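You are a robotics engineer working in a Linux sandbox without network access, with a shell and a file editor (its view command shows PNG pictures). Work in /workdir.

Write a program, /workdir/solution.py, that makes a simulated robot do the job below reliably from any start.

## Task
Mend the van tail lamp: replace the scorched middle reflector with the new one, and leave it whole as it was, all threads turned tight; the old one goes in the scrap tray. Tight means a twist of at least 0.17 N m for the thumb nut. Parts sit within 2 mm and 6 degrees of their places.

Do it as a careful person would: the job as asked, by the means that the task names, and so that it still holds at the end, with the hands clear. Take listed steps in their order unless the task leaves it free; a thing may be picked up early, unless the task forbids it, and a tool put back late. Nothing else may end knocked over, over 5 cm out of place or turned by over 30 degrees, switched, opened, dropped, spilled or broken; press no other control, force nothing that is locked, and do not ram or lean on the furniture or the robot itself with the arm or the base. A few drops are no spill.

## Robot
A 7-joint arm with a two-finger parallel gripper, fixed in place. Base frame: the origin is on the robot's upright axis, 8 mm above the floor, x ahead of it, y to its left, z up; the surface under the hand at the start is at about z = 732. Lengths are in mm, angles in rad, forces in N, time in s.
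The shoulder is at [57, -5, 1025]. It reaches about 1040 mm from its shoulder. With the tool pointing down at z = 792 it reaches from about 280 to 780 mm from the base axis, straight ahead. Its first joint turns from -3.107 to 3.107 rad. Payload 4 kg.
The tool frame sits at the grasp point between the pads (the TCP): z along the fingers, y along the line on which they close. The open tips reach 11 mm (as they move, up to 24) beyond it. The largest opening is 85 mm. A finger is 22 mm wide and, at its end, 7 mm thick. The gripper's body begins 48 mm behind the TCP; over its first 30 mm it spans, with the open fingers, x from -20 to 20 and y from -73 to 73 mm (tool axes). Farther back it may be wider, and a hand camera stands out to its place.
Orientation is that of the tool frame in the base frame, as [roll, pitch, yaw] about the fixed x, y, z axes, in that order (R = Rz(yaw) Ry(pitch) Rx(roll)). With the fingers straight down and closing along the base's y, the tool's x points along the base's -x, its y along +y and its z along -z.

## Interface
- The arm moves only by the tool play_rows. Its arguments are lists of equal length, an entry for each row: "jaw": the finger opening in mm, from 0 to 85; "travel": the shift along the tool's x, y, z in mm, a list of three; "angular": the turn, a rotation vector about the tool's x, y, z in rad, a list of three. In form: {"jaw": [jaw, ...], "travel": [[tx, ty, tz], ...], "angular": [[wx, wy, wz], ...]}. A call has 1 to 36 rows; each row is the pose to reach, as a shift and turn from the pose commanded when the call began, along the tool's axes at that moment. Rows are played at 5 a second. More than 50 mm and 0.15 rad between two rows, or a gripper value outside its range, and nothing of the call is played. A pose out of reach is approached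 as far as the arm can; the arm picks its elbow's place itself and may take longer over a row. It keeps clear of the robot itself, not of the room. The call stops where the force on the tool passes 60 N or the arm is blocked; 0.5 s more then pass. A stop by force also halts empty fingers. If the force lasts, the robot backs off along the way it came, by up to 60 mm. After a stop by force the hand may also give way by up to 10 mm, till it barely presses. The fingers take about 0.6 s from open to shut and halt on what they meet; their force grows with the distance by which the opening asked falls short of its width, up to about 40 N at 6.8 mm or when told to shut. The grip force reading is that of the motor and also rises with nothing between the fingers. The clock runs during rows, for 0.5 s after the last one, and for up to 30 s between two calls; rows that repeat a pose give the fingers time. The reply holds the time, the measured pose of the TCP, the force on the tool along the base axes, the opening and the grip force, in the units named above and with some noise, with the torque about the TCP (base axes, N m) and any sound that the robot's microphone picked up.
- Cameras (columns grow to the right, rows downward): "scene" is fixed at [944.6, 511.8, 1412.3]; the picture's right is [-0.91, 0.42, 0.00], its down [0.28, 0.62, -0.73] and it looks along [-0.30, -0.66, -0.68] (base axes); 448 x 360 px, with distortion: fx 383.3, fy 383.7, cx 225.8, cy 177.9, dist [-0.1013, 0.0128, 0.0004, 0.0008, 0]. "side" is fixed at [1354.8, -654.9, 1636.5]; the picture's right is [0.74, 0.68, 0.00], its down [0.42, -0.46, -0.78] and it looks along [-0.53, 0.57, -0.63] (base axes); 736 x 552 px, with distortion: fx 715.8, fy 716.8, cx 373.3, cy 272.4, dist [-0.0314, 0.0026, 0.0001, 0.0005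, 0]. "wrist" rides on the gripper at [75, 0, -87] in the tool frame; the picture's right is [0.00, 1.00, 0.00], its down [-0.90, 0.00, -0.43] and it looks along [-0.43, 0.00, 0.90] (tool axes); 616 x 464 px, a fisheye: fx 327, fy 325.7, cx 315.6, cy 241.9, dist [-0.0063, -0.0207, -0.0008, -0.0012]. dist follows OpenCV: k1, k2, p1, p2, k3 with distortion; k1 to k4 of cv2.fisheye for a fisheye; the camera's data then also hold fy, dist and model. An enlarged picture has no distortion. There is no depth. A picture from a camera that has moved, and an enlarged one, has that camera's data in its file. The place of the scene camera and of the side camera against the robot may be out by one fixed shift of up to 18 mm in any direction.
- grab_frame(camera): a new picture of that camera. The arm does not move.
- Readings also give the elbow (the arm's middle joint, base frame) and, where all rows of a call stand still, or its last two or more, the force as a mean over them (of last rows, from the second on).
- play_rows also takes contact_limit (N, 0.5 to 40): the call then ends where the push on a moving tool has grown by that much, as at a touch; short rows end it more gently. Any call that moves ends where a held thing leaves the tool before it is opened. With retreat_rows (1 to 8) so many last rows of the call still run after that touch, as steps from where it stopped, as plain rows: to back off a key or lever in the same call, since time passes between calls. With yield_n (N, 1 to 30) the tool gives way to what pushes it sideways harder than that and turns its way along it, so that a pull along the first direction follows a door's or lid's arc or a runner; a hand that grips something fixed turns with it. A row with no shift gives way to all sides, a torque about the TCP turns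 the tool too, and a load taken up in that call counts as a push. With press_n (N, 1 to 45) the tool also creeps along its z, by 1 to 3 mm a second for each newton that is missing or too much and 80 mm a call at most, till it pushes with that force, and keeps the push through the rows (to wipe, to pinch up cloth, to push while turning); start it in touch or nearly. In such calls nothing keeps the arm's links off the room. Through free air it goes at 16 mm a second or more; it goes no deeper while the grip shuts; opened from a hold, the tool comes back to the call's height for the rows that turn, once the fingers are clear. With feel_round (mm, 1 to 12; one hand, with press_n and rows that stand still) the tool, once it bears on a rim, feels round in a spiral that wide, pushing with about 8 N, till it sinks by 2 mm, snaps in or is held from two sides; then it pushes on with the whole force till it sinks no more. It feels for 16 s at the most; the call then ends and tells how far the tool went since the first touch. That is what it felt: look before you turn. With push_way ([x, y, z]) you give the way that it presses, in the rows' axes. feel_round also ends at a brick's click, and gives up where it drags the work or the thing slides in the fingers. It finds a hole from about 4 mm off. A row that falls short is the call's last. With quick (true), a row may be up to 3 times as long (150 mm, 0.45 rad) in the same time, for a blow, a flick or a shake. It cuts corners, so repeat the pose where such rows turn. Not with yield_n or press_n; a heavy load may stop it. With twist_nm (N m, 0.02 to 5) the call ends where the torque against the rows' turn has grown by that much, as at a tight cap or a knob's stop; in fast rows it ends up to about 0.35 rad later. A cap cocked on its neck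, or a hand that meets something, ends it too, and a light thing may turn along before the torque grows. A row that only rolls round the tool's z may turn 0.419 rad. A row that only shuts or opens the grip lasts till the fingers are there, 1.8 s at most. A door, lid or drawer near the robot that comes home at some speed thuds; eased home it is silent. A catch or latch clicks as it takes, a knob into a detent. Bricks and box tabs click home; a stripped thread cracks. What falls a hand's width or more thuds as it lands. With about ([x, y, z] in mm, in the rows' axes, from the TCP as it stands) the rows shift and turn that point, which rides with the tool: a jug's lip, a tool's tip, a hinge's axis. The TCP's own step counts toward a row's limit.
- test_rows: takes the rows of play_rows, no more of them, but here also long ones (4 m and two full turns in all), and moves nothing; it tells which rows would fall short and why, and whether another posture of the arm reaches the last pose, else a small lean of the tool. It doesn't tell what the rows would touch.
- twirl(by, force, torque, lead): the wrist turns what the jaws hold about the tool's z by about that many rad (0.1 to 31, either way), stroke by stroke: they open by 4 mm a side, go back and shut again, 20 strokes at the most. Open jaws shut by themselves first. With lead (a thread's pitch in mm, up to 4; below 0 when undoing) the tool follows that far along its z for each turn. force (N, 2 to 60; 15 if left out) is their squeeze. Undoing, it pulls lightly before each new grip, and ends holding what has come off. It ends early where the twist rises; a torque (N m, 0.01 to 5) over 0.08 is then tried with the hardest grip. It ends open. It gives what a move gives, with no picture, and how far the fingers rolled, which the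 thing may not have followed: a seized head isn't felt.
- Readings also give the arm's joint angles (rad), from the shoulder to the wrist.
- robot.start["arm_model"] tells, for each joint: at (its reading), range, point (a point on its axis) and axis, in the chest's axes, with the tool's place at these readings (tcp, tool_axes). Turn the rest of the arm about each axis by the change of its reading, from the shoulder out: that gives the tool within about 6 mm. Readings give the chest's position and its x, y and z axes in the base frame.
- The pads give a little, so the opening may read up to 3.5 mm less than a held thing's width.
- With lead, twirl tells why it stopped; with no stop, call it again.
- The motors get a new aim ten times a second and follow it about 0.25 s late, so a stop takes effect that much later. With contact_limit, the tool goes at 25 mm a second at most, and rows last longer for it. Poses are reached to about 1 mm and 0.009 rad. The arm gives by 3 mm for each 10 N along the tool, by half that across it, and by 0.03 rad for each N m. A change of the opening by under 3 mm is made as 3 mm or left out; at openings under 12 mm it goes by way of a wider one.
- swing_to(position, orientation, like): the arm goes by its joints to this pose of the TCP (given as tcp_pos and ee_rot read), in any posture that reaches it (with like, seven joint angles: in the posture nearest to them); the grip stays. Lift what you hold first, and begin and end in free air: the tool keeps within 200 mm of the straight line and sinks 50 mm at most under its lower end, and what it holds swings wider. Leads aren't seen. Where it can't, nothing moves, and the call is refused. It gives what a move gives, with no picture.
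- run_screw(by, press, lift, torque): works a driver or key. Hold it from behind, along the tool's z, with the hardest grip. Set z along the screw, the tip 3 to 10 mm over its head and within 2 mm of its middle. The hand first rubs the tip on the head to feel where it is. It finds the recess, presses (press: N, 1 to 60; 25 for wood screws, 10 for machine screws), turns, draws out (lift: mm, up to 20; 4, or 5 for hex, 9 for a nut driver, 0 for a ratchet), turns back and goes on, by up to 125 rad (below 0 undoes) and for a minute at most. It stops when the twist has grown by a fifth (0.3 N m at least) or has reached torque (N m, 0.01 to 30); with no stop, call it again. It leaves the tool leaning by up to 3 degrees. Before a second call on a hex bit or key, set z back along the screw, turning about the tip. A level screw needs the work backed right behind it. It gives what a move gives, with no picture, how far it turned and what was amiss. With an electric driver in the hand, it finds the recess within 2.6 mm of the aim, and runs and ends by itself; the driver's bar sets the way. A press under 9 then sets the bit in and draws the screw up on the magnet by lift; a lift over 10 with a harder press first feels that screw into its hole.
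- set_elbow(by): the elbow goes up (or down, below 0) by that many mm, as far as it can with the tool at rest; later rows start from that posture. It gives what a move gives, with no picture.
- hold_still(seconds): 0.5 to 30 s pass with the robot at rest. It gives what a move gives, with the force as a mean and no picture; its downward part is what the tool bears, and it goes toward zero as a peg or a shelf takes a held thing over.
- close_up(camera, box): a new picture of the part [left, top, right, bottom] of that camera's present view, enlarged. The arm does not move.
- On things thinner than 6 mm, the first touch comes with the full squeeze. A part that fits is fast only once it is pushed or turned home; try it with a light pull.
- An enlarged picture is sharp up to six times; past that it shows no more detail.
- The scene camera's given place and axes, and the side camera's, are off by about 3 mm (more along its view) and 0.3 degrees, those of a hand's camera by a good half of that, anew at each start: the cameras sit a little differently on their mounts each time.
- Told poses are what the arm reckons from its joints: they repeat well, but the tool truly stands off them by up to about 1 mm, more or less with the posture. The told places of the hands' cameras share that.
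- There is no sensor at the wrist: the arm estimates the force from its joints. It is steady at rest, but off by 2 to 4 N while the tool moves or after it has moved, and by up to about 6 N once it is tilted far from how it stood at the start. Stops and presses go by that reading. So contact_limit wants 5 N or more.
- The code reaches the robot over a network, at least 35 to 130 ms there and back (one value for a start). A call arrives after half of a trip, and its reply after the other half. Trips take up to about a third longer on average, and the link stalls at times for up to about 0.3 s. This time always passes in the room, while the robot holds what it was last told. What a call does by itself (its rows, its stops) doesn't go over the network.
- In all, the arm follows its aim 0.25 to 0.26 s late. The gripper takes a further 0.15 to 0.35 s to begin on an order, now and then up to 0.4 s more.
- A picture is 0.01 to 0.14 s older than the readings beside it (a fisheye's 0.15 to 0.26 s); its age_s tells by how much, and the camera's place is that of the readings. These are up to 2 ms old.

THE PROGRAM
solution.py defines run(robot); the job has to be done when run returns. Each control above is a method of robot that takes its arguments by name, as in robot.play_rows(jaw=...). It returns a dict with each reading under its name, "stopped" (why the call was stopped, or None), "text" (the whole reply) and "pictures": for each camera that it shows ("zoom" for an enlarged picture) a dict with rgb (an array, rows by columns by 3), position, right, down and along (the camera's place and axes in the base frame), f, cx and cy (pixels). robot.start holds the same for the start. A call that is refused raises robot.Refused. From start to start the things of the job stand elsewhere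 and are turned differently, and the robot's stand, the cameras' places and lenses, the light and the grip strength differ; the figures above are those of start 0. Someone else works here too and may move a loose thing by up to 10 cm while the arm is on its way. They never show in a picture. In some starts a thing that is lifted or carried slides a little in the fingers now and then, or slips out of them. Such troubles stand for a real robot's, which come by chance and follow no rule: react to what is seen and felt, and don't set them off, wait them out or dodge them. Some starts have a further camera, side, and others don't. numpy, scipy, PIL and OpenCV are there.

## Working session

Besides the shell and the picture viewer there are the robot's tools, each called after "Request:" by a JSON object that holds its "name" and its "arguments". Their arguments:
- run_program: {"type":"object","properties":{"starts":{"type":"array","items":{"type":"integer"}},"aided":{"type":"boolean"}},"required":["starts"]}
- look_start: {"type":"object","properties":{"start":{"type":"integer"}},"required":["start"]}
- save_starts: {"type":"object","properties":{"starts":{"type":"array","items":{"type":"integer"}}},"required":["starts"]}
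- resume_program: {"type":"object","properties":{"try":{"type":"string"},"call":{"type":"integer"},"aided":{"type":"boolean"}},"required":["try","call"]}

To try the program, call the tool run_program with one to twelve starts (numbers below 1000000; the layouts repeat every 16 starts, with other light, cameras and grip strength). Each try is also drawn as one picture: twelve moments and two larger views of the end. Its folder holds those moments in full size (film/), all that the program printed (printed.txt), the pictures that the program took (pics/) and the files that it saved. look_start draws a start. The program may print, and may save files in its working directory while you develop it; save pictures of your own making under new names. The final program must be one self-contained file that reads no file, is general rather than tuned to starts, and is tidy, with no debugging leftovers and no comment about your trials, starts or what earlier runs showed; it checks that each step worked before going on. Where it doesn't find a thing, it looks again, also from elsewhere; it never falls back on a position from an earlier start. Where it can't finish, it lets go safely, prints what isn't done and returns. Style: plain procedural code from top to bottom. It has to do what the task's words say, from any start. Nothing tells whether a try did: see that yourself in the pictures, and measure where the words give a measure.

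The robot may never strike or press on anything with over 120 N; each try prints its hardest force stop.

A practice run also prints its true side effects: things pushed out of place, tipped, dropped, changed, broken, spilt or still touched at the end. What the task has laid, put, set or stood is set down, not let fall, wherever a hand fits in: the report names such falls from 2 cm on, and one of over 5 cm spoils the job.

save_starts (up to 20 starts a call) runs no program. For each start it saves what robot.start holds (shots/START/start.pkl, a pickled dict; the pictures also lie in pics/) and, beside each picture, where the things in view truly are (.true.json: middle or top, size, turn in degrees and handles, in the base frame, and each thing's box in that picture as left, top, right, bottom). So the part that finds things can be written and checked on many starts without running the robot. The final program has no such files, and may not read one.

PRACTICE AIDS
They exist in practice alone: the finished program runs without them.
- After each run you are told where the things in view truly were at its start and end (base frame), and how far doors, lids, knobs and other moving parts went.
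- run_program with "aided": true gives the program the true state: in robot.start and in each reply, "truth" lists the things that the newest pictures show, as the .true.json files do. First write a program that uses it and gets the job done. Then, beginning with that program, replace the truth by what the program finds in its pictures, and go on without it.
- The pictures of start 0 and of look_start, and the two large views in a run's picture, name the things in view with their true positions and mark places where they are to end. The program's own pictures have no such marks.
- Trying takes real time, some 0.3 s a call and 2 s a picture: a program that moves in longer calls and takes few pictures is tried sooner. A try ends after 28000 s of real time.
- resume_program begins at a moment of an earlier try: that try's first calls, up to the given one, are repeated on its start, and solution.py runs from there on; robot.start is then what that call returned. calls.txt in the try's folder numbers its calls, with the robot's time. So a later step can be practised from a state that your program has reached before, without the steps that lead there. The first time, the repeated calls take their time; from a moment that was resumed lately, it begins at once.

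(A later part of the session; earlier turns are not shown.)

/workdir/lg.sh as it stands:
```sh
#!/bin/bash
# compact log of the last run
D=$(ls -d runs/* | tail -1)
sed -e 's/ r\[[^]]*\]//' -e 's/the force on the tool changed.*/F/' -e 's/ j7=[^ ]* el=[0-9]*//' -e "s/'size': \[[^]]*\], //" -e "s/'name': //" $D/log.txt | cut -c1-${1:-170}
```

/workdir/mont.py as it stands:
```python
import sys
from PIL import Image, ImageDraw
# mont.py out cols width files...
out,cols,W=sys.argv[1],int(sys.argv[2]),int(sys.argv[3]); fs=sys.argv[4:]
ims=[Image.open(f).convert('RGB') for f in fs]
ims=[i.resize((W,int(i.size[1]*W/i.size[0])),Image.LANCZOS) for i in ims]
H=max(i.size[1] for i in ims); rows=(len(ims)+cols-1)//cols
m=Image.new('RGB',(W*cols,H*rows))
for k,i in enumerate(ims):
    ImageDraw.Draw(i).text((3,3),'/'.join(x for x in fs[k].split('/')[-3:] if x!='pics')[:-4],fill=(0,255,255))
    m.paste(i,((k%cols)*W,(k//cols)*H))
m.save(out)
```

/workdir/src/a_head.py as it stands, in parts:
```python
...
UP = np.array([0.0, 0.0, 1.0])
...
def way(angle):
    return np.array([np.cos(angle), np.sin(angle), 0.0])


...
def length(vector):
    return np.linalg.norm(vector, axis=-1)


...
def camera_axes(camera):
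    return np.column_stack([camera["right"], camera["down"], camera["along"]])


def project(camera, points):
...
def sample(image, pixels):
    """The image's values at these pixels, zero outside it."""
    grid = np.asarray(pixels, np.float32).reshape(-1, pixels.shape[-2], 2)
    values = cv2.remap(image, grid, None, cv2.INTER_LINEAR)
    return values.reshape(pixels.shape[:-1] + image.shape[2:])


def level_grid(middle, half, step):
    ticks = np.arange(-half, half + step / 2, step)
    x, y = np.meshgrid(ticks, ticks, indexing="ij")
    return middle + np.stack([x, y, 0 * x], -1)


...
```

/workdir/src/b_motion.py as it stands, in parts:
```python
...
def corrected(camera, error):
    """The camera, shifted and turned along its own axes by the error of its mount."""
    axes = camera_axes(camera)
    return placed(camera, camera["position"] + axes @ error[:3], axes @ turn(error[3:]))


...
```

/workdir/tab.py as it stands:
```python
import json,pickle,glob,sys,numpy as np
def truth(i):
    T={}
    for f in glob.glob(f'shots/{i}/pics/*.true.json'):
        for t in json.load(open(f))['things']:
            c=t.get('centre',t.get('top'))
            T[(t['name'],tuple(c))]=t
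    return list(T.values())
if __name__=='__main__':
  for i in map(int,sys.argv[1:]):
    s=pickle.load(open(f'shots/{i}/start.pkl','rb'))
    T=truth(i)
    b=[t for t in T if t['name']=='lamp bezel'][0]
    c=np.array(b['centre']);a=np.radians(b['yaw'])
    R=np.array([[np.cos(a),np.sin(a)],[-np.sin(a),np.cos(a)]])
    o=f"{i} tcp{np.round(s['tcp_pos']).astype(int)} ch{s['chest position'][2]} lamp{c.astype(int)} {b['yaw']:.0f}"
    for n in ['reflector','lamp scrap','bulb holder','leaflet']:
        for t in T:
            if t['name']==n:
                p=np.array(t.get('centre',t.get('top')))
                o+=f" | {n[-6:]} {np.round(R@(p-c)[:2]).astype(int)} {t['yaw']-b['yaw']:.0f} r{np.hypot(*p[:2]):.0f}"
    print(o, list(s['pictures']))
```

View /workdir/pics/m1.png

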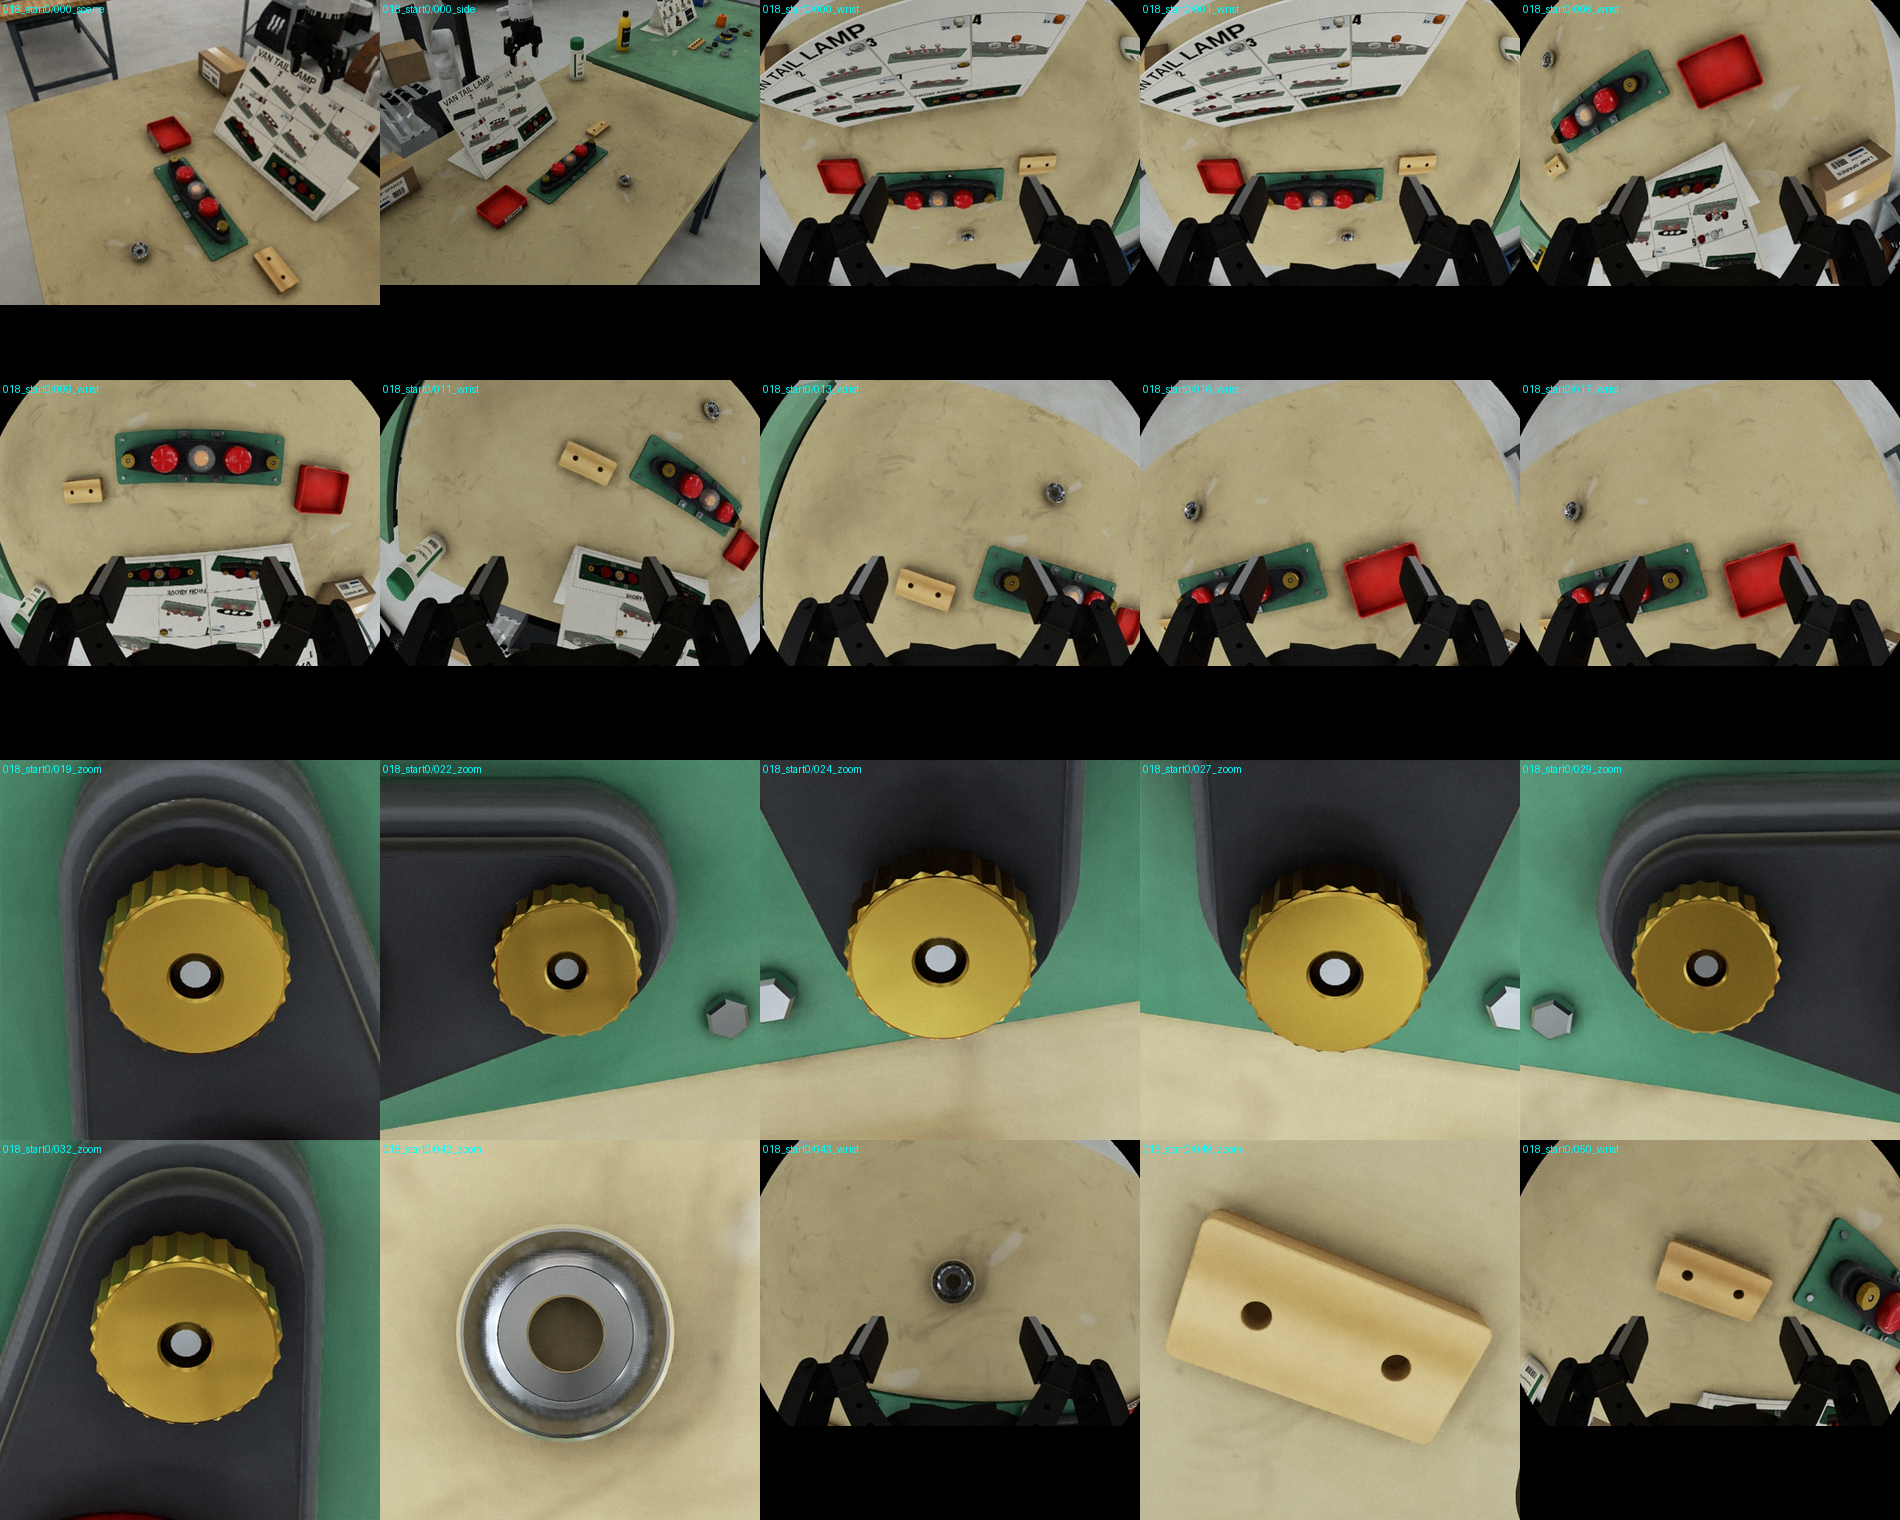

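```bash
cd /workdir && for r in 004 006 009 010 011; do ls runs/${r}_start14/pics/*zoom.png | tr '\n' ' '; echo; done; python3 mont.py pics/m2.png 7 270 $(for r in 004 006 009 010 011; do ls runs/${r}_start14/pics/*zoom.png; done)
```

```text
runs/004_start14/pics/030_zoom.png runs/004_start14/pics/033_zoom.png runs/004_start14/pics/036_zoom.png runs/004_start14/pics/040_zoom.png runs/004_start14/pics/044_zoom.png runs/004_start14/pics/047_zoom.png 
runs/006_start14/pics/100_zoom.png runs/006_start14/pics/111_zoom.png runs/006_start14/pics/114_zoom.png runs/006_start14/pics/123_zoom.png runs/006_start14/pics/125_zoom.png runs/006_start14/pics/130_zoom.png runs/006_start14/pics/138_zoom.png runs/006_start14/pics/141_zoom.png runs/006_start14/pics/144_zoom.png 
runs/009_start14/pics/150_zoom.png runs/009_start14/pics/155_zoom.png 
runs/010_start14/pics/150_zoom.png runs/010_start14/pics/155_zoom.png runs/010_start14/pics/170_zoom.png runs/010_start14/pics/174_zoom.png runs/010_start14/pics/180_zoom.png runs/010_start14/pics/183_zoom.png runs/010_start14/pics/186_zoom.png runs/010_start14/pics/201_zoom.png runs/010_start14/pics/204_zoom.png runs/010_start14/pics/206_zoom.png runs/010_start14/pics/210_zoom.png runs/010_start14/pics/212_zoom.png runs/010_start14/pics/216_zoom.png runs/010_start14/pics/225_zoom.png 
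ls: cannot access 'runs/011_start14/pics/*zoom.png': No such file or directory
ls: cannot access 'runs/011_start14/pics/*zoom.png': No such file or directory
```

View /workdir/pics/m2.png

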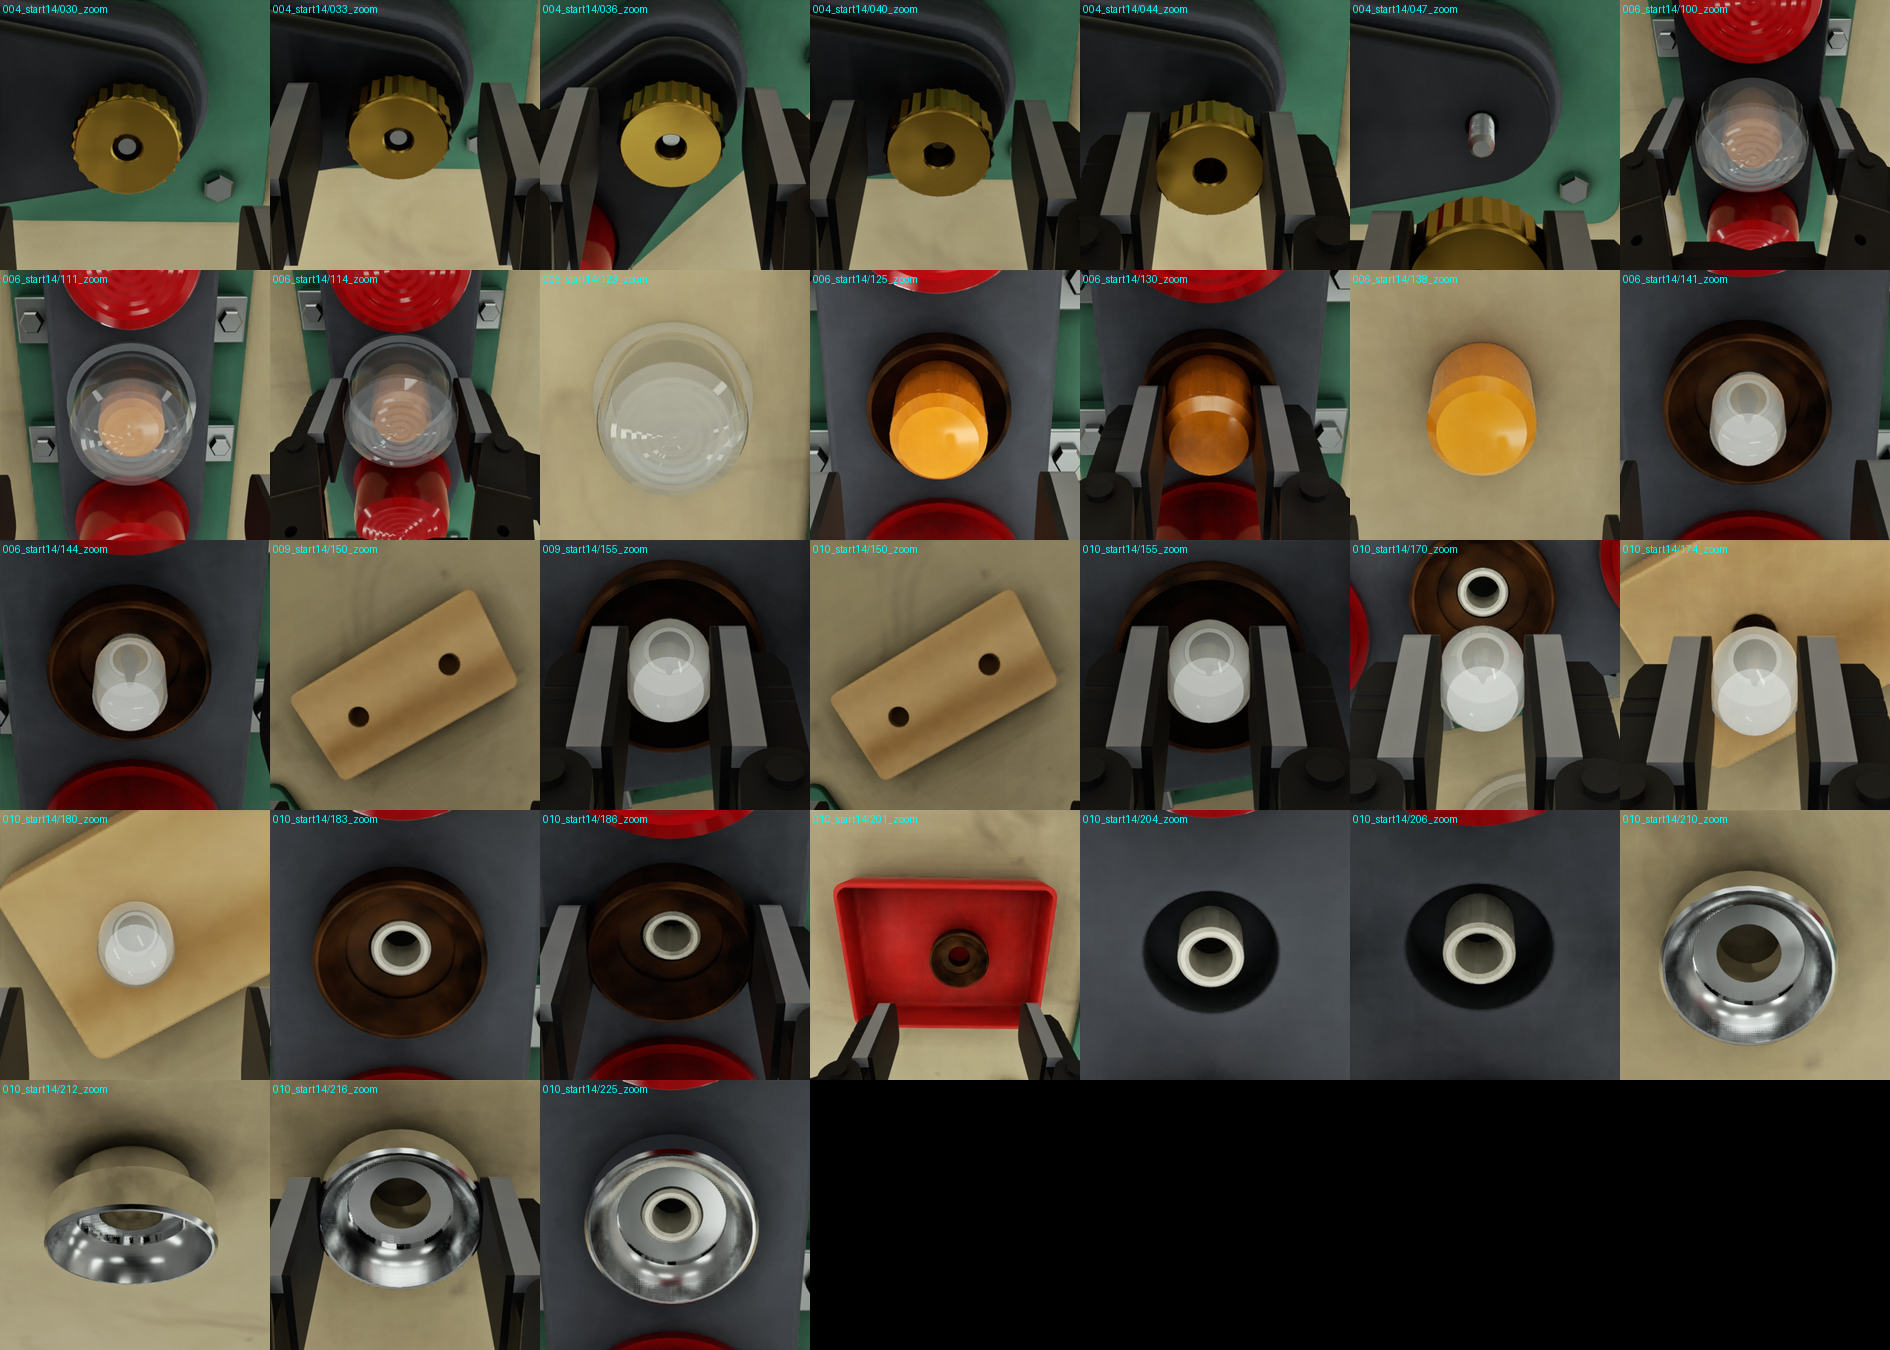

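```bash
cd /workdir && fs=""; for s in 1 8 10 13 105; do d=runs/018_start$s/pics; z=($(ls $d/*zoom.png)); w=($(ls $d/*wrist.png)); fs="$fs ${w[3]} ${z[0]} ${z[4]} ${z[6]} ${z[7]}"; done; python3 mont.py pics/m1.png 5 300 $fs
```

```text
(no output)
```

View /workdir/pics/m1.png

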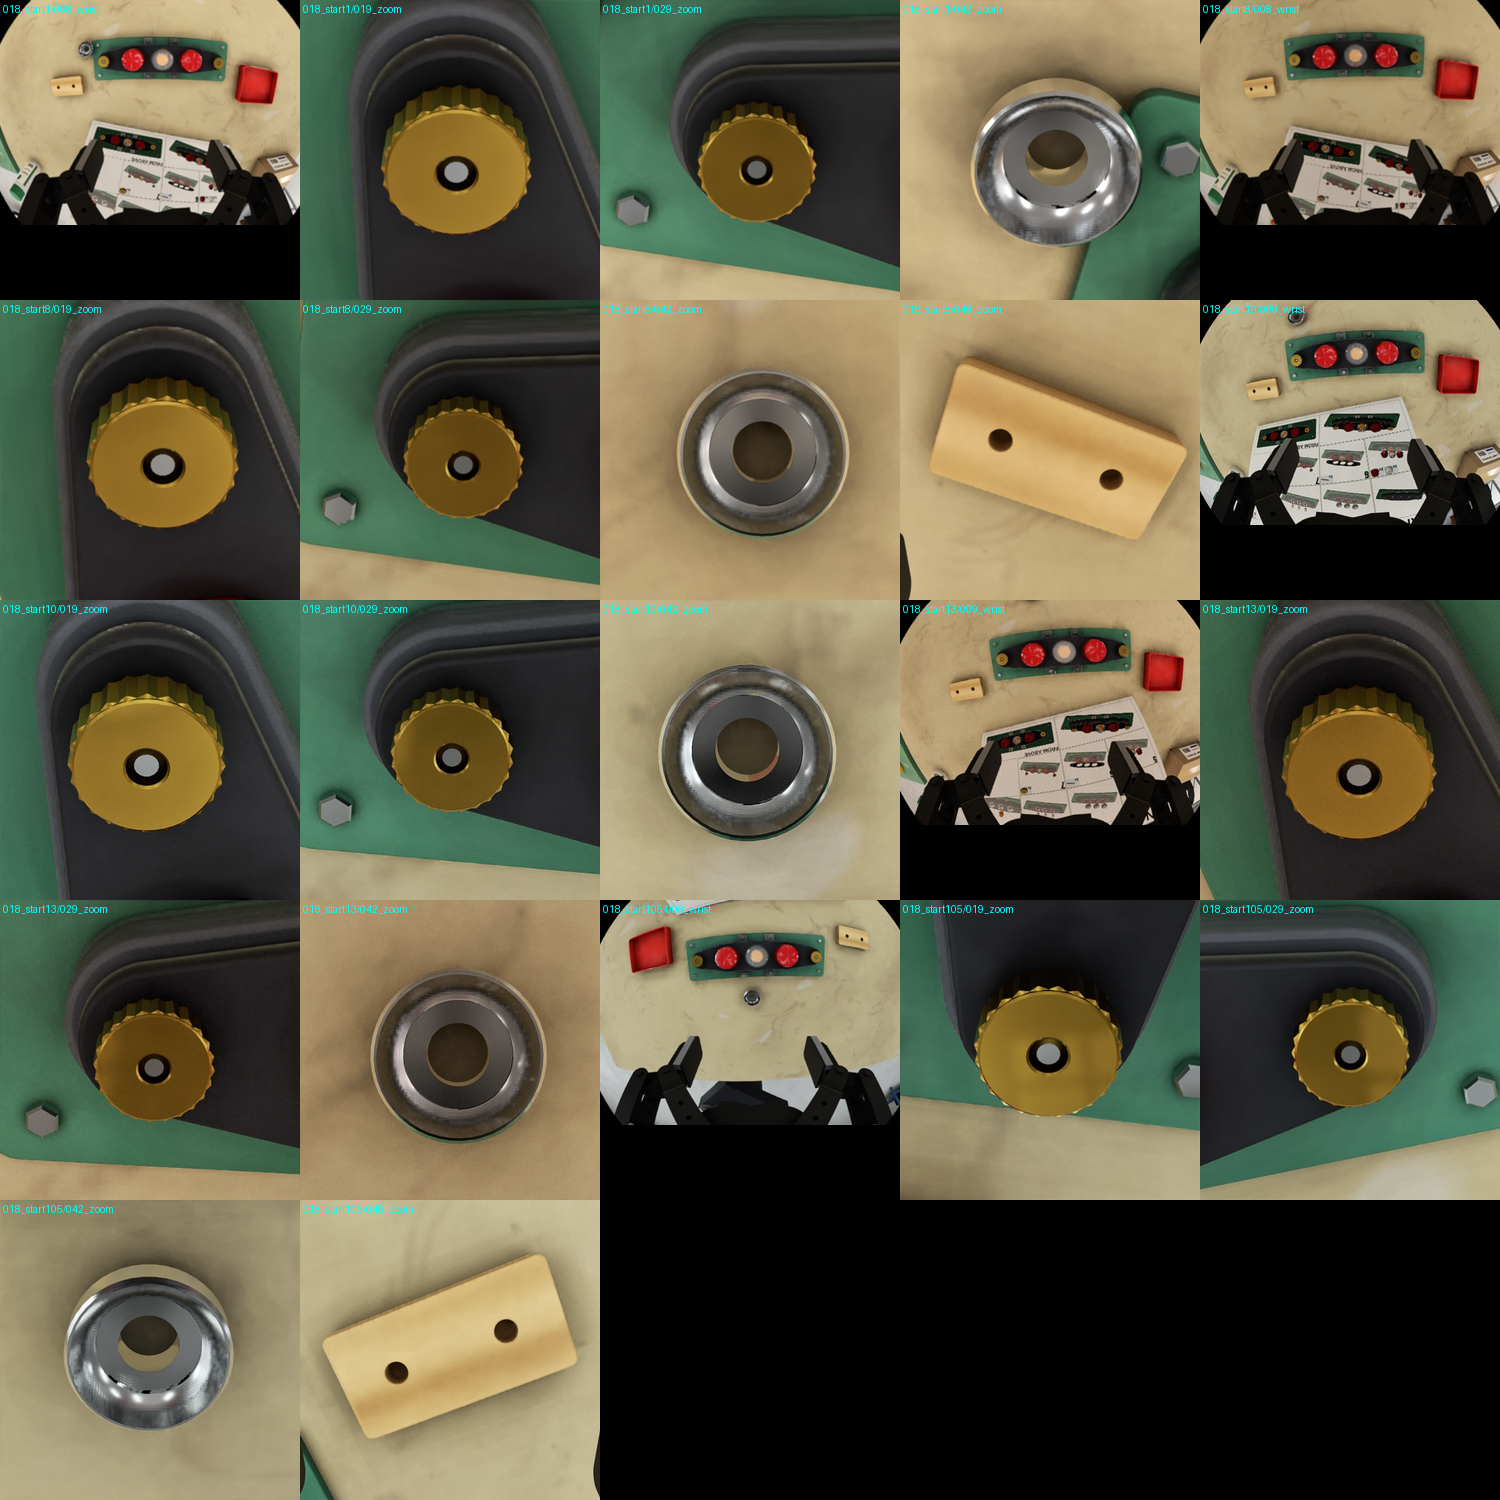

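```bash
cd /workdir && tail -n 3 runs/018_start*/printed.txt | cut -c1-200 | head -40; cat runs/010_start14/pics/210_zoom.json | head -c 900; ls runs/010_start14/pics | head -20; cat lg2.sh; grep -n "def tru" -A8 dev/lib0.py
```

```text
==> runs/018_start0/printed.txt <==
[0.058, 0.52, -0.014, 0.909, 0.005, 1.712, 0.0] 9.8
[('reflector', [894.0, 112.0, 742.0])] [894. 112. 742.]
[('bulb holder', [639.0, 278.0, 740.0])] [639. 278. 740.]

==> runs/018_start1/printed.txt <==
[-0.037, 0.517, -0.005, 0.915, 0.0, 1.709, 0.0] 8.8
[('reflector', [745.0, 143.0, 744.0])] [745. 143. 744.]

==> runs/018_start10/printed.txt <==
[-0.082, 0.52, -0.002, 0.908, 0.0, 1.714, 0.005] 9.3
[('reflector', [853.0, 68.0, 752.0])] [853.  68. 752.]

==> runs/018_start105/printed.txt <==
[0.681, 0.522, 0.009, 0.904, -0.005, 1.719, 0.007] 8.5
[('reflector', [488.0, 349.0, 757.0])] [488. 349. 757.]
[('bulb holder', [782.0, 255.0, 755.0])] [782. 255. 755.]

==> runs/018_start13/printed.txt <==
[-0.052, 0.52, -0.002, 0.909, 0.007, 1.712, -0.002] 8.8
[('reflector', [887.0, 3.0, 758.0])] [887.   3. 758.]

==> runs/018_start8/printed.txt <==
[-0.012, 0.52, 0.01, 0.909, -0.003, 1.716, 0.003] 9.1
[('reflector', [882.0, 20.0, 759.0])] [882.  20. 759.]
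[('bulb holder', [651.0, 238.0, 757.0])] [651. 238. 757.]
{"position": [544.2, -178.8, 915.1], "right": [1.0, -0.0079, -0.0034], "down": [-0.0056, -0.9012, 0.4334], "along": [-0.0064, -0.4333, -0.9012], "f": 1745.3, "cx": 308.6, "cy": 318.3, "age_s": 0.191}149_wrist.json
149_wrist.png
150_zoom.json
150_zoom.png
155_zoom.json
155_zoom.png
167_wrist.json
167_wrist.png
169_wrist.json
169_wrist.png
170_zoom.json
170_zoom.png
174_zoom.json
174_zoom.png
176_wrist.json
176_wrist.png
179_wrist.json
179_wrist.png
180_zoom.json
180_zoom.png
./lg.sh 260 | grep -v 'TEXT \[\]' | grep -v "TEXT.*stopped in row [0-9]*: F" | sed  -e 's/ w16.*g4[0-9.]*//' -e 's/move \[ *//' -e 's/ t[0-9.]* / /' -e "s/, 'foot_top_z.*//" -e 's/  */ /g'
81:def tru(*names):
82-    r=S['robot'].grab_frame(camera='wrist'); T=r['truth']
83-    for t in T:
84-        if any(t['name'].endswith(n) for n in names): log('  truth',t)
85-    return r
86-def posture(p,h):
87-    r=S['robot'].swing_to(position=list(map(float,p)),orientation=Rot.from_matrix(down(h)).as_euler('xyz').tolist(),like=[bearing(p),0.8,0,1.1,0,1.2,wrap(h-bearing(p)-np.pi)])
88-    S['r']=r;S['p']=np.array(p,float);S['R']=down(h); log('swing',short(r),r['joint angles'])
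89-def txt(r): log('   TEXT',[l for l in r['text'].split('\n') if l.split(':')[0] not in ('time_s','tcp_pos','ee_rot','force','moment','grip_width','grasp_force','joint angles','elbow','chest position','chest axes','mean force',"joints allow a turn about the tool's z of")], [k for k in r if 'sound' in k or 'hear' in k])
```

```bash
cd /workdir && cat > src/c_rings.py <<'EOF'


# -------------------------------------------------------- finding by edges

def edge_field(picture, grid):
    """The edges on a grid: their directions as doubled angles, their strength up to one."""
    pixels = project(picture, grid)
    middle = len(grid) // 2
    spacing = length(pixels[middle, middle] - pixels[middle + 1, middle + 1])
    image = np.log(picture["rgb"] + np.float32(20))
    view = sample(cv2.GaussianBlur(image, (0, 0), max(0.65 * spacing, 0.7)), pixels)
    along_x, along_y = np.gradient(view, axis=(0, 1))
    field = ((along_x + 1j * along_y) ** 2).mean(-1)
    return field / (ndimage.maximum_filter(abs(field), 5) + EDGE_NOISE ** 2)


def ring_scores(field, radius):
    """How well a circle of this radius, in cells, fits round each cell."""
    ticks = np.arange(-int(radius) - 3, int(radius) + 4)
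    spoke = ticks[:, None] + 1j * ticks
    weight = np.exp(-(abs(spoke) - radius) ** 2)
    kernel = weight * np.exp(2j * np.angle(spoke)) / weight.sum()
    return (cv2.filter2D(np.float32(field.real), -1, kernel.real)
            + cv2.filter2D(np.float32(field.imag), -1, kernel.imag))


def match_rings(picture, rings, guess, span, step):
    """The place, level with the guess, at which the (radius, height) rings fit best."""
    cells = int(span / step)
    total = 0
    for radius, height in rings:
        border = int(radius / step) + 4
        field = edge_field(picture, level_grid(guess + height * UP, (cells + border) * step, step))
        total = total + ring_scores(field, radius / step)[border:-border, border:-border]
    peak = np.array(np.unravel_index(total[1:-1, 1:-1].argmax(), np.array(total.shape) - 2))
    around = total[peak[0]:peak[0] + 3, peak[1]:peak[1] + 3]
    exact = peak + ndimage.center_of_mass(around - around.min() + 1e-9)
    return guess + np.r_[(exact - cells) * step, 0], around[1, 1] / len(rings)
EOF
cat > dev/tl.py <<'EOF'
import sys,json,pickle,glob,time
from PIL import Image
EDGE_NOISE=0.008
for f in sorted(glob.glob('/workdir/src/*.py')): exec(open(f).read())
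np.set_printoptions(precision=2,suppress=True,linewidth=200)
def load(f):
    d=json.load(open(f[:-4]+'.json')); d={k:(np.array(v) if isinstance(v,list) else v) for k,v in d.items()}
    d['rgb']=np.array(Image.open(f).convert('RGB')); return d
def draw(pic,rings,place,im=None,col=(0,255,0)):
    im=np.ascontiguousarray(pic['rgb']).copy() if im is None else im
    for r,h in rings:
        for p in project(pic,np.array([place+h*UP+r*way(a) for a in np.linspace(0,2*np.pi,48)])):
            cv2.circle(im,tuple(int(v*16) for v in p),20,col,-1,cv2.LINE_AA,4)
    return im
def mont(ims,cols,W,out='/workdir/pics/m1.png'):
    ims=[cv2.resize(i,(W,int(W*i.shape[0]/i.shape[1])),interpolation=cv2.INTER_AREA) for i in ims]
    H=max(i.shape[0] for i in ims); m=np.zeros((H*((len(ims)+cols-1)//cols),W*cols,3),np.uint8)
    for k,i in enumerate(ims): m[k//cols*H:k//cols*H+i.shape[0],k%cols*W:k%cols*W+W]=i
    Image.fromarray(m).save(out)
def rz_map(pics,place,rmax,zs,step=0.1):
    """score over (z, r) for a known axis"""
    out=0
    for pic in pics:
        M=[]
        for z in zs:
            g=level_grid(place+z*UP,rmax+1,step); f=edge_field(pic,g)
            s=(g-place)[...,0]+1j*(g-place)[...,1]
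            v=(f*np.exp(-2j*np.angle(s))).real; b=np.round(abs(s)/step).astype(int).ravel()
            M.append((np.bincount(b,v.ravel())/np.maximum(np.bincount(b),1))[:int(rmax/step)])
        out=out+np.array(M)/len(pics)
    pk=(out==ndimage.maximum_filter(out,(7,5)))&(out>0.25)
    return sorted([(round(j*step,2),round(float(zs[i]),2),round(float(out[i,j]),2)) for i,j in zip(*np.where(pk)) if j*step>1],key=lambda t:-t[2])[:12]
EOF
cat > dev/t2.py <<'EOF'
exec(open('/workdir/dev/tl.py').read())
for s in (0,1,8,10,13,105):
    D=pickle.load(open(f'runs/018_start{s}/data.pkl','rb'))
    print(s,'touch top',D['touch'][0][2]-23.4,'true',D['nut'][-1][0][2]+7)
    for n,pic,m in D['nut'][:3]:
        foot=n-7*UP
        t=time.time();p,sc=match_rings(pic,[(11,14),(3.4,14),(1.85,13.5)],foot,5,0.12)
        print('  ',p-foot,round(sc,2),round(time.time()-t,2),rz_map([pic],p,13,np.arange(10,16,0.25))[:6])
EOF
python3 dev/t2.py | sed 's/np.float64//g'
```

```text
0 touch top 790.0 true 790.0
   [-0.25  0.16  0.  ] 0.34 0.05 [((2.0), 13.75, 0.86), ((3.3), 14.25, 0.78), ((11.5), 14.75, 0.67), ((3.7), 14.75, 0.65), ((11.9), 14.25, 0.47), ((2.6), 12.5, 0.39)]
   [-0.12  1.57  0.  ] 0.35 0.04 [((2.0), 13.75, 0.84), ((3.3), 14.25, 0.82), ((3.7), 15.0, 0.51), ((11.5), 14.75, 0.49), ((2.9), 12.75, 0.42), ((11.9), 14.5, 0.42)]
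   [-1.18  2.6   0.  ] 0.32 0.04 [((2.0), 13.75, 0.85), ((3.3), 14.25, 0.82), ((3.7), 14.75, 0.72), ((11.5), 15.0, 0.56), ((11.9), 14.25, 0.44), ((2.8), 15.25, 0.36)]
1 touch top 793.1 true 792.0
   [-0.95  0.48  0.  ] 0.37 0.04 [((3.3), 14.25, 0.78), ((2.1), 13.75, 0.77), ((11.4), 14.75, 0.6), ((3.7), 15.0, 0.57), ((11.8), 14.25, 0.45), ((2.6), 12.75, 0.44)]
   [-0.15 -1.31  0.  ] 0.34 0.04 [((2.1), 14.0, 0.81), ((3.3), 14.25, 0.77), ((2.7), 12.5, 0.49), ((3.7), 15.25, 0.48), ((11.4), 15.0, 0.46), ((2.8), 15.75, 0.45)]
   [ 2.13 -0.73  0.  ] 0.32 0.04 [((2.1), 13.75, 0.67), ((3.3), 14.25, 0.64), ((11.6), 15.0, 0.54), ((2.6), 12.75, 0.41), ((2.8), 15.25, 0.41), ((3.2), 15.75, 0.33)]
8 touch top 807.5 true 807.0
   [-1.77 -0.34  0.  ] 0.34 0.04 [((2.1), 13.75, 0.83), ((3.3), 14.25, 0.74), ((3.7), 15.0, 0.61), ((11.6), 14.75, 0.58), ((11.9), 14.25, 0.48), ((2.6), 12.75, 0.4)]
   [-0.15 -2.16  0.  ] 0.35 0.03 [((3.3), 14.25, 0.79), ((2.1), 13.75, 0.78), ((3.7), 15.0, 0.54), ((2.7), 12.25, 0.47), ((2.8), 15.75, 0.46), ((11.7), 15.5, 0.44)]
   [ 2.37 -0.84  0.  ] 0.32 0.04 [((2.1), 13.75, 0.68), ((3.4), 14.0, 0.65), ((3.7), 14.75, 0.64), ((11.6), 15.0, 0.55), ((2.6), 12.75, 0.39), ((2.8), 15.25, 0.39)]
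10 touch top 800.4 true 800.0
   [ 0.24 -0.16  0.  ] 0.25 0.04 [((2.1), 13.25, 0.88), ((3.5), 13.75, 0.79), ((3.9), 14.5, 0.66), ((12.0), 14.25, 0.58), ((12.4), 13.75, 0.47), ((2.7), 12.0, 0.37)]
   [0.95 0.2  0.  ] 0.29 0.04 [((2.1), 13.5, 0.89), ((3.4), 14.0, 0.81), ((3.9), 14.5, 0.54), ((11.9), 14.5, 0.47), ((12.3), 14.25, 0.41), ((2.7), 12.0, 0.38)]
   [-0.34  1.    0.  ] 0.23 0.04 [((2.1), 13.25, 0.83), ((3.9), 14.25, 0.69), ((3.5), 13.75, 0.63), ((12.0), 14.25, 0.57), ((12.4), 14.0, 0.45), ((2.9), 14.75, 0.32)]
13 touch top 806.8000000000001 true 806.0
   [-0.86  2.01  0.  ] 0.27 0.04 [((2.1), 13.5, 0.87), ((3.4), 14.0, 0.78), ((11.9), 14.5, 0.6), ((3.9), 14.5, 0.58), ((12.3), 14.0, 0.45), ((2.9), 15.0, 0.37)]
   [-1.05 -0.09  0.  ] 0.3 0.03 [((2.1), 13.5, 0.82), ((3.4), 14.0, 0.79), ((11.8), 14.5, 0.48), ((3.8), 15.0, 0.47), ((2.7), 12.0, 0.44), ((12.2), 14.5, 0.43)]
   [ 0.27 -1.66  0.  ] 0.25 0.04 [((2.1), 13.5, 0.86), ((3.4), 14.0, 0.67), ((3.9), 14.5, 0.66), ((11.9), 14.5, 0.62), ((12.3), 14.25, 0.46), ((2.7), 12.25, 0.36)]
105 touch top 805.7 true 805.0
   [ 2.41 -1.47  0.  ] 0.38 0.04 [((2.0), 13.5, 0.69), ((3.3), 14.0, 0.65), ((11.3), 14.75, 0.54), ((2.6), 12.25, 0.35), ((12.1), 13.25, 0.35), ((2.7), 15.0, 0.35)]
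   [1.2  2.29 0.  ] 0.41 0.03 [((2.0), 13.75, 0.9), ((3.3), 14.0, 0.74), ((3.7), 15.0, 0.67), ((11.3), 14.75, 0.64), ((11.7), 14.75, 0.45), ((2.7), 15.75, 0.44)]
   [-2.03  1.22  0.  ] 0.39 0.04 [((2.0), 13.5, 0.84), ((3.3), 14.0, 0.8), ((3.6), 14.75, 0.7), ((11.2), 14.75, 0.66), ((2.6), 12.5, 0.39), ((11.9), 13.5, 0.37)]
```

```bash
cd /workdir && cat >> src/c_rings.py <<'EOF'


def match_in_depth(picture, rings, guess, span, step, depth):
    """The same, with the distance from the camera open by so much either way."""
    ray = guess + rings[0][1] * UP - picture["position"]
    shifts = np.linspace(-depth, depth, 9)[:, None] * ray / length(ray)
    return max((match_rings(picture, rings, guess + shift, span, step) for shift in shifts),
               key=lambda match: match[1])
EOF
cat > dev/t2.py <<'EOF'
exec(open('/workdir/dev/tl.py').read())
R=[(11.5,14),(3.7,14),(3.3,13.5),(2.02,13),(11.9,13.5)]
for s in (0,1,8,10,13,105):
    D=pickle.load(open(f'runs/018_start{s}/data.pkl','rb'))
    z=D['touch'][0][2]-23.7-14
    obs=[]
    for k,(n,pic,m) in enumerate(D['nut']):
        foot=n-7*UP
        p,sc=match_in_depth(pic,R,foot,6,0.3,12)
        p,sc=match_in_depth(pic,R,p,1,0.1,2.4)
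        obs.append((k//3,pic,(p+14*UP-pic['position'])@camera_axes(pic),sc,foot))
    def res(x):
        o=[]
        for k,pic,loc,sc,f in obs:
            c=corrected(pic,x[:6]); l=(np.r_[x[6+2*k:8+2*k],z+14]-c['position'])@camera_axes(c)
            o+=[*((l[:2]/l[2]-loc[:2]/loc[2])*l[2]),(l[2]-loc[2])/4]
        return np.r_[o,x[:6]*0.15/np.array([2,2,4,.003,.003,.003])]
    r=least_squares(res,np.r_[np.zeros(6),obs[0][4][:2],obs[3][4][:2]]);x=r.x
    print(s,x[:3],x[3:6]*1000,x[6:8]-obs[0][4][:2],x[8:]-obs[3][4][:2],round(length(x[6:8]-x[8:]),2),[round(float(o[3]),2) for o in obs])
    print((r.fun[:18].reshape(6,3)*[1,1,4]).T)
EOF
time python3 dev/t2.py
```

```text
0 [0.78 0.83 1.69] [ 3.01 -1.39 -0.85] [-0.78  1.3 ] [-0.89  0.61] 243.78 [0.54, 0.48, 0.56, 0.57, 0.5, 0.48]
[[ 0.11 -0.12 -0.01  0.03  0.02 -0.02]
 [ 0.18 -0.2   0.32 -0.12 -0.03 -0.14]
 [-0.57  2.33 -0.5  -0.11 -0.6  -0.12]]
1 [-1.45 -0.08  0.67] [ 1.79 -0.88 -0.14] [0.61 0.04] [-0.14 -0.05] 244.08 [0.57, 0.49, 0.59, 0.6, 0.55, 0.49]
[[ 0.07  0.24  0.04 -0.01 -0.27 -0.08]
 [ 0.36 -0.09  0.05 -0.26 -0.04 -0.02]
 [-1.63  1.86 -0.57 -0.12 -1.11  1.79]]
8 [-2.15  0.07  2.11] [1.45 1.6  1.15] [ 0.22 -0.44] [ 0.07 -0.2 ] 244.26 [0.6, 0.53, 0.59, 0.57, 0.5, 0.52]
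[[ 0.02  0.16 -0.14 -0.05 -0.02  0.02]
 [ 0.24 -0.21  0.06 -0.09  0.05 -0.05]
 [-0.58  1.14 -0.66 -0.13  1.27 -0.71]]
10 [1.12 1.36 6.92] [ 4.19 -5.33 -2.6 ] [-0.12  0.38] [-0.51  0.01] 243.64 [0.56, 0.53, 0.53, 0.53, 0.5, 0.52]
[[ 0.1  -0.02 -0.04  0.2  -0.33  0.09]
 [-0.05 -0.15 -0.01 -0.01 -0.13  0.37]
 [ 0.25 -0.03 -0.31  0.3   0.59 -0.15]]
13 [-1.28 -0.69  5.68] [1.24 3.34 1.84] [-0.27  0.28] [-0.07 -0.04] 243.85 [0.53, 0.51, 0.56, 0.56, 0.43, 0.47]
[[-0.21  0.15 -0.19  0.12  0.08  0.04]
 [-0.07  0.02 -0.25  0.28 -0.17  0.18]
 [-1.5   0.1  -0.99 -0.11  3.02 -0.15]]
105 [ 0.44  1.91 -0.91] [-1.52  1.14  0.44] [ 0.15 -0.12] [ 0.18 -0.16] 243.89 [0.54, 0.49, 0.6, 0.54, 0.47, 0.59]
[[-0.23  0.08 -0.16  0.18 -0.02  0.16]
 [ 0.02  0.02 -0.06  0.05 -0.08  0.07]
 [-0.86  2.05 -1.47 -0.81  2.   -0.82]]
real	0m37.751s
user	0m35.120s
sys	0m2.584s
```

```bash
cd /workdir && python3 - <<'EOF'
import tab
for t in tab.truth(14): print(t['name'],t.get('centre',t.get('top')),t.get('size'),t.get('yaw'))
EOF
grep -h truth runs/006_start14/log.txt runs/010_start14/log.txt | cut -c1-150 | sort | uniq | head -30
```

```text
reflector [544.0, -253.0, 759.0] [40.0, 40.0, 20.0] -9.0
amber bulb hood [671.0, -136.0, 795.0] [25.0, 25.0, 27.0] -91.0
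lamp lens [672.0, -76.0, 797.0] [53.0, 53.0, 33.0] -91.0
lamp lens [671.0, -136.0, 797.0] [53.0, 53.0, 33.0] -91.0
lamp lens [670.0, -196.0, 797.0] [53.0, 53.0, 33.0] -91.0
lamp bezel [671.0, -136.0, 788.0] [278.0, 58.0, 9.0] -91.0
thumb nut [672.0, -14.0, 800.0] [24.0, 24.0, 14.0] -91.0
thumb nut [670.0, -258.0, 800.0] [24.0, 24.0, 14.0] -91.0
scorched middle reflector [671.0, -136.0, 781.0] [40.0, 40.0, 20.0] -91.0
lamp scrap [724.0, 133.0, 752.0] [124.0, 94.0] -91.0
  truth {'name': 'amber bulb hood', 'centre': [570.0, -50.0, 762.0], 'size': [25.0, 25.0, 27.0], 'yaw': -91.0, 'tilt': 0, 'foot_top_z': [748.0, 775.0]
  truth {'name': 'amber bulb hood', 'centre': [671.0, -136.0, 795.0], 'size': [25.0, 25.0, 27.0], 'yaw': -91.0, 'tilt': 0, 'foot_top_z': [781.0, 808.0
  truth {'name': 'amber bulb hood', 'centre': [671.0, -136.0, 845.0], 'size': [25.0, 25.0, 27.0], 'yaw': -91.0, 'tilt': 0, 'foot_top_z': [832.0, 859.0
  truth {'name': 'bulb holder', 'centre': [728.0, -387.0, 756.0], 'size': [100.0, 50.0, 16.0], 'yaw': -91.0, 'tilt': 0, 'foot_top_z': [748.0, 764.0]}
  truth {'name': 'bulb', 'centre': [671.0, -136.0, 789.0], 'size': [17.0, 17.0, 31.0], 'yaw': -91.0, 'tilt': 0, 'foot_top_z': [774.0, 805.0]}
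  truth {'name': 'bulb', 'centre': [671.0, -137.0, 809.0], 'size': [17.0, 17.0, 31.0], 'yaw': -92.0, 'tilt': 2, 'foot_top_z': [793.0, 824.0]}
  truth {'name': 'bulb', 'centre': [671.0, -137.0, 839.0], 'size': [17.0, 17.0, 31.0], 'yaw': -92.0, 'tilt': 2, 'foot_top_z': [823.0, 854.0]}
  truth {'name': 'bulb', 'centre': [728.0, -362.0, 771.0], 'size': [17.0, 17.0, 31.0], 'yaw': -108.0, 'tilt': 3, 'foot_top_z': [755.0, 787.0]}
  truth {'name': 'bulb', 'centre': [729.0, -362.0, 771.0], 'size': [17.0, 17.0, 31.0], 'yaw': -109.0, 'tilt': 1, 'foot_top_z': [755.0, 787.0]}
  truth {'name': 'lamp bezel', 'centre': [480.0, -101.0, 753.0], 'size': [278.0, 58.0, 9.0], 'yaw': -91.0, 'tilt': 0, 'foot_top_z': [748.0, 757.0]}
  truth {'name': 'lamp bezel', 'centre': [671.0, -136.0, 838.0], 'size': [278.0, 58.0, 9.0], 'yaw': -91.0, 'tilt': 0, 'foot_top_z': [833.0, 843.0]}
  truth {'name': 'lamp lens', 'centre': [670.0, -196.0, 797.0], 'size': [53.0, 53.0, 33.0], 'yaw': -91.0, 'tilt': 0, 'foot_top_z': [780.0, 813.0]}
  truth {'name': 'lamp lens', 'centre': [671.0, -136.0, 797.0], 'size': [53.0, 53.0, 33.0], 'yaw': -91.0, 'tilt': 0, 'foot_top_z': [780.0, 813.0]}
  truth {'name': 'lamp lens', 'centre': [671.0, -136.0, 847.0], 'size': [53.0, 53.0, 33.0], 'yaw': -91.0, 'tilt': 0, 'foot_top_z': [830.0, 863.0]}
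  truth {'name': 'lamp lens', 'centre': [672.0, -76.0, 797.0], 'size': [53.0, 53.0, 33.0], 'yaw': -91.0, 'tilt': 0, 'foot_top_z': [780.0, 813.0]}
  truth {'name': 'reflector', 'centre': [544.0, -253.0, 759.0], 'size': [40.0, 40.0, 20.0], 'yaw': -9.0, 'tilt': 0, 'foot_top_z': [749.0, 769.0]}
  truth {'name': 'reflector', 'centre': [671.0, -136.0, 781.0], 'size': [40.0, 40.0, 20.0], 'yaw': -9.0, 'tilt': 0, 'foot_top_z': [771.0, 791.0]}
  truth {'name': 'scorched middle reflector', 'centre': [670.0, -137.0, 845.0], 'size': [40.0, 40.0, 20.0], 'yaw': -91.0, 'tilt': 0, 'foot_top_z': [83
  truth {'name': 'scorched middle reflector', 'centre': [724.0, 125.0, 763.0], 'size': [40.0, 40.0, 20.0], 'yaw': 179.0, 'tilt': 0, 'foot_top_z': [753
  truth {'name': 'thumb nut', 'centre': [581.0, 30.0, 755.0], 'size': [24.0, 24.0, 14.0], 'yaw': 128.0, 'tilt': 0, 'foot_top_z': [748.0, 762.0]}
  truth {'name': 'thumb nut', 'centre': [581.0, 80.0, 755.0], 'size': [24.0, 24.0, 14.0], 'yaw': 149.0, 'tilt': 0, 'foot_top_z': [748.0, 762.0]}
  truth {'name': 'thumb nut', 'centre': [670.0, -258.0, 800.0], 'size': [24.0, 24.0, 14.0], 'yaw': -91.0, 'tilt': 0, 'foot_top_z': [793.0, 807.0]}
```

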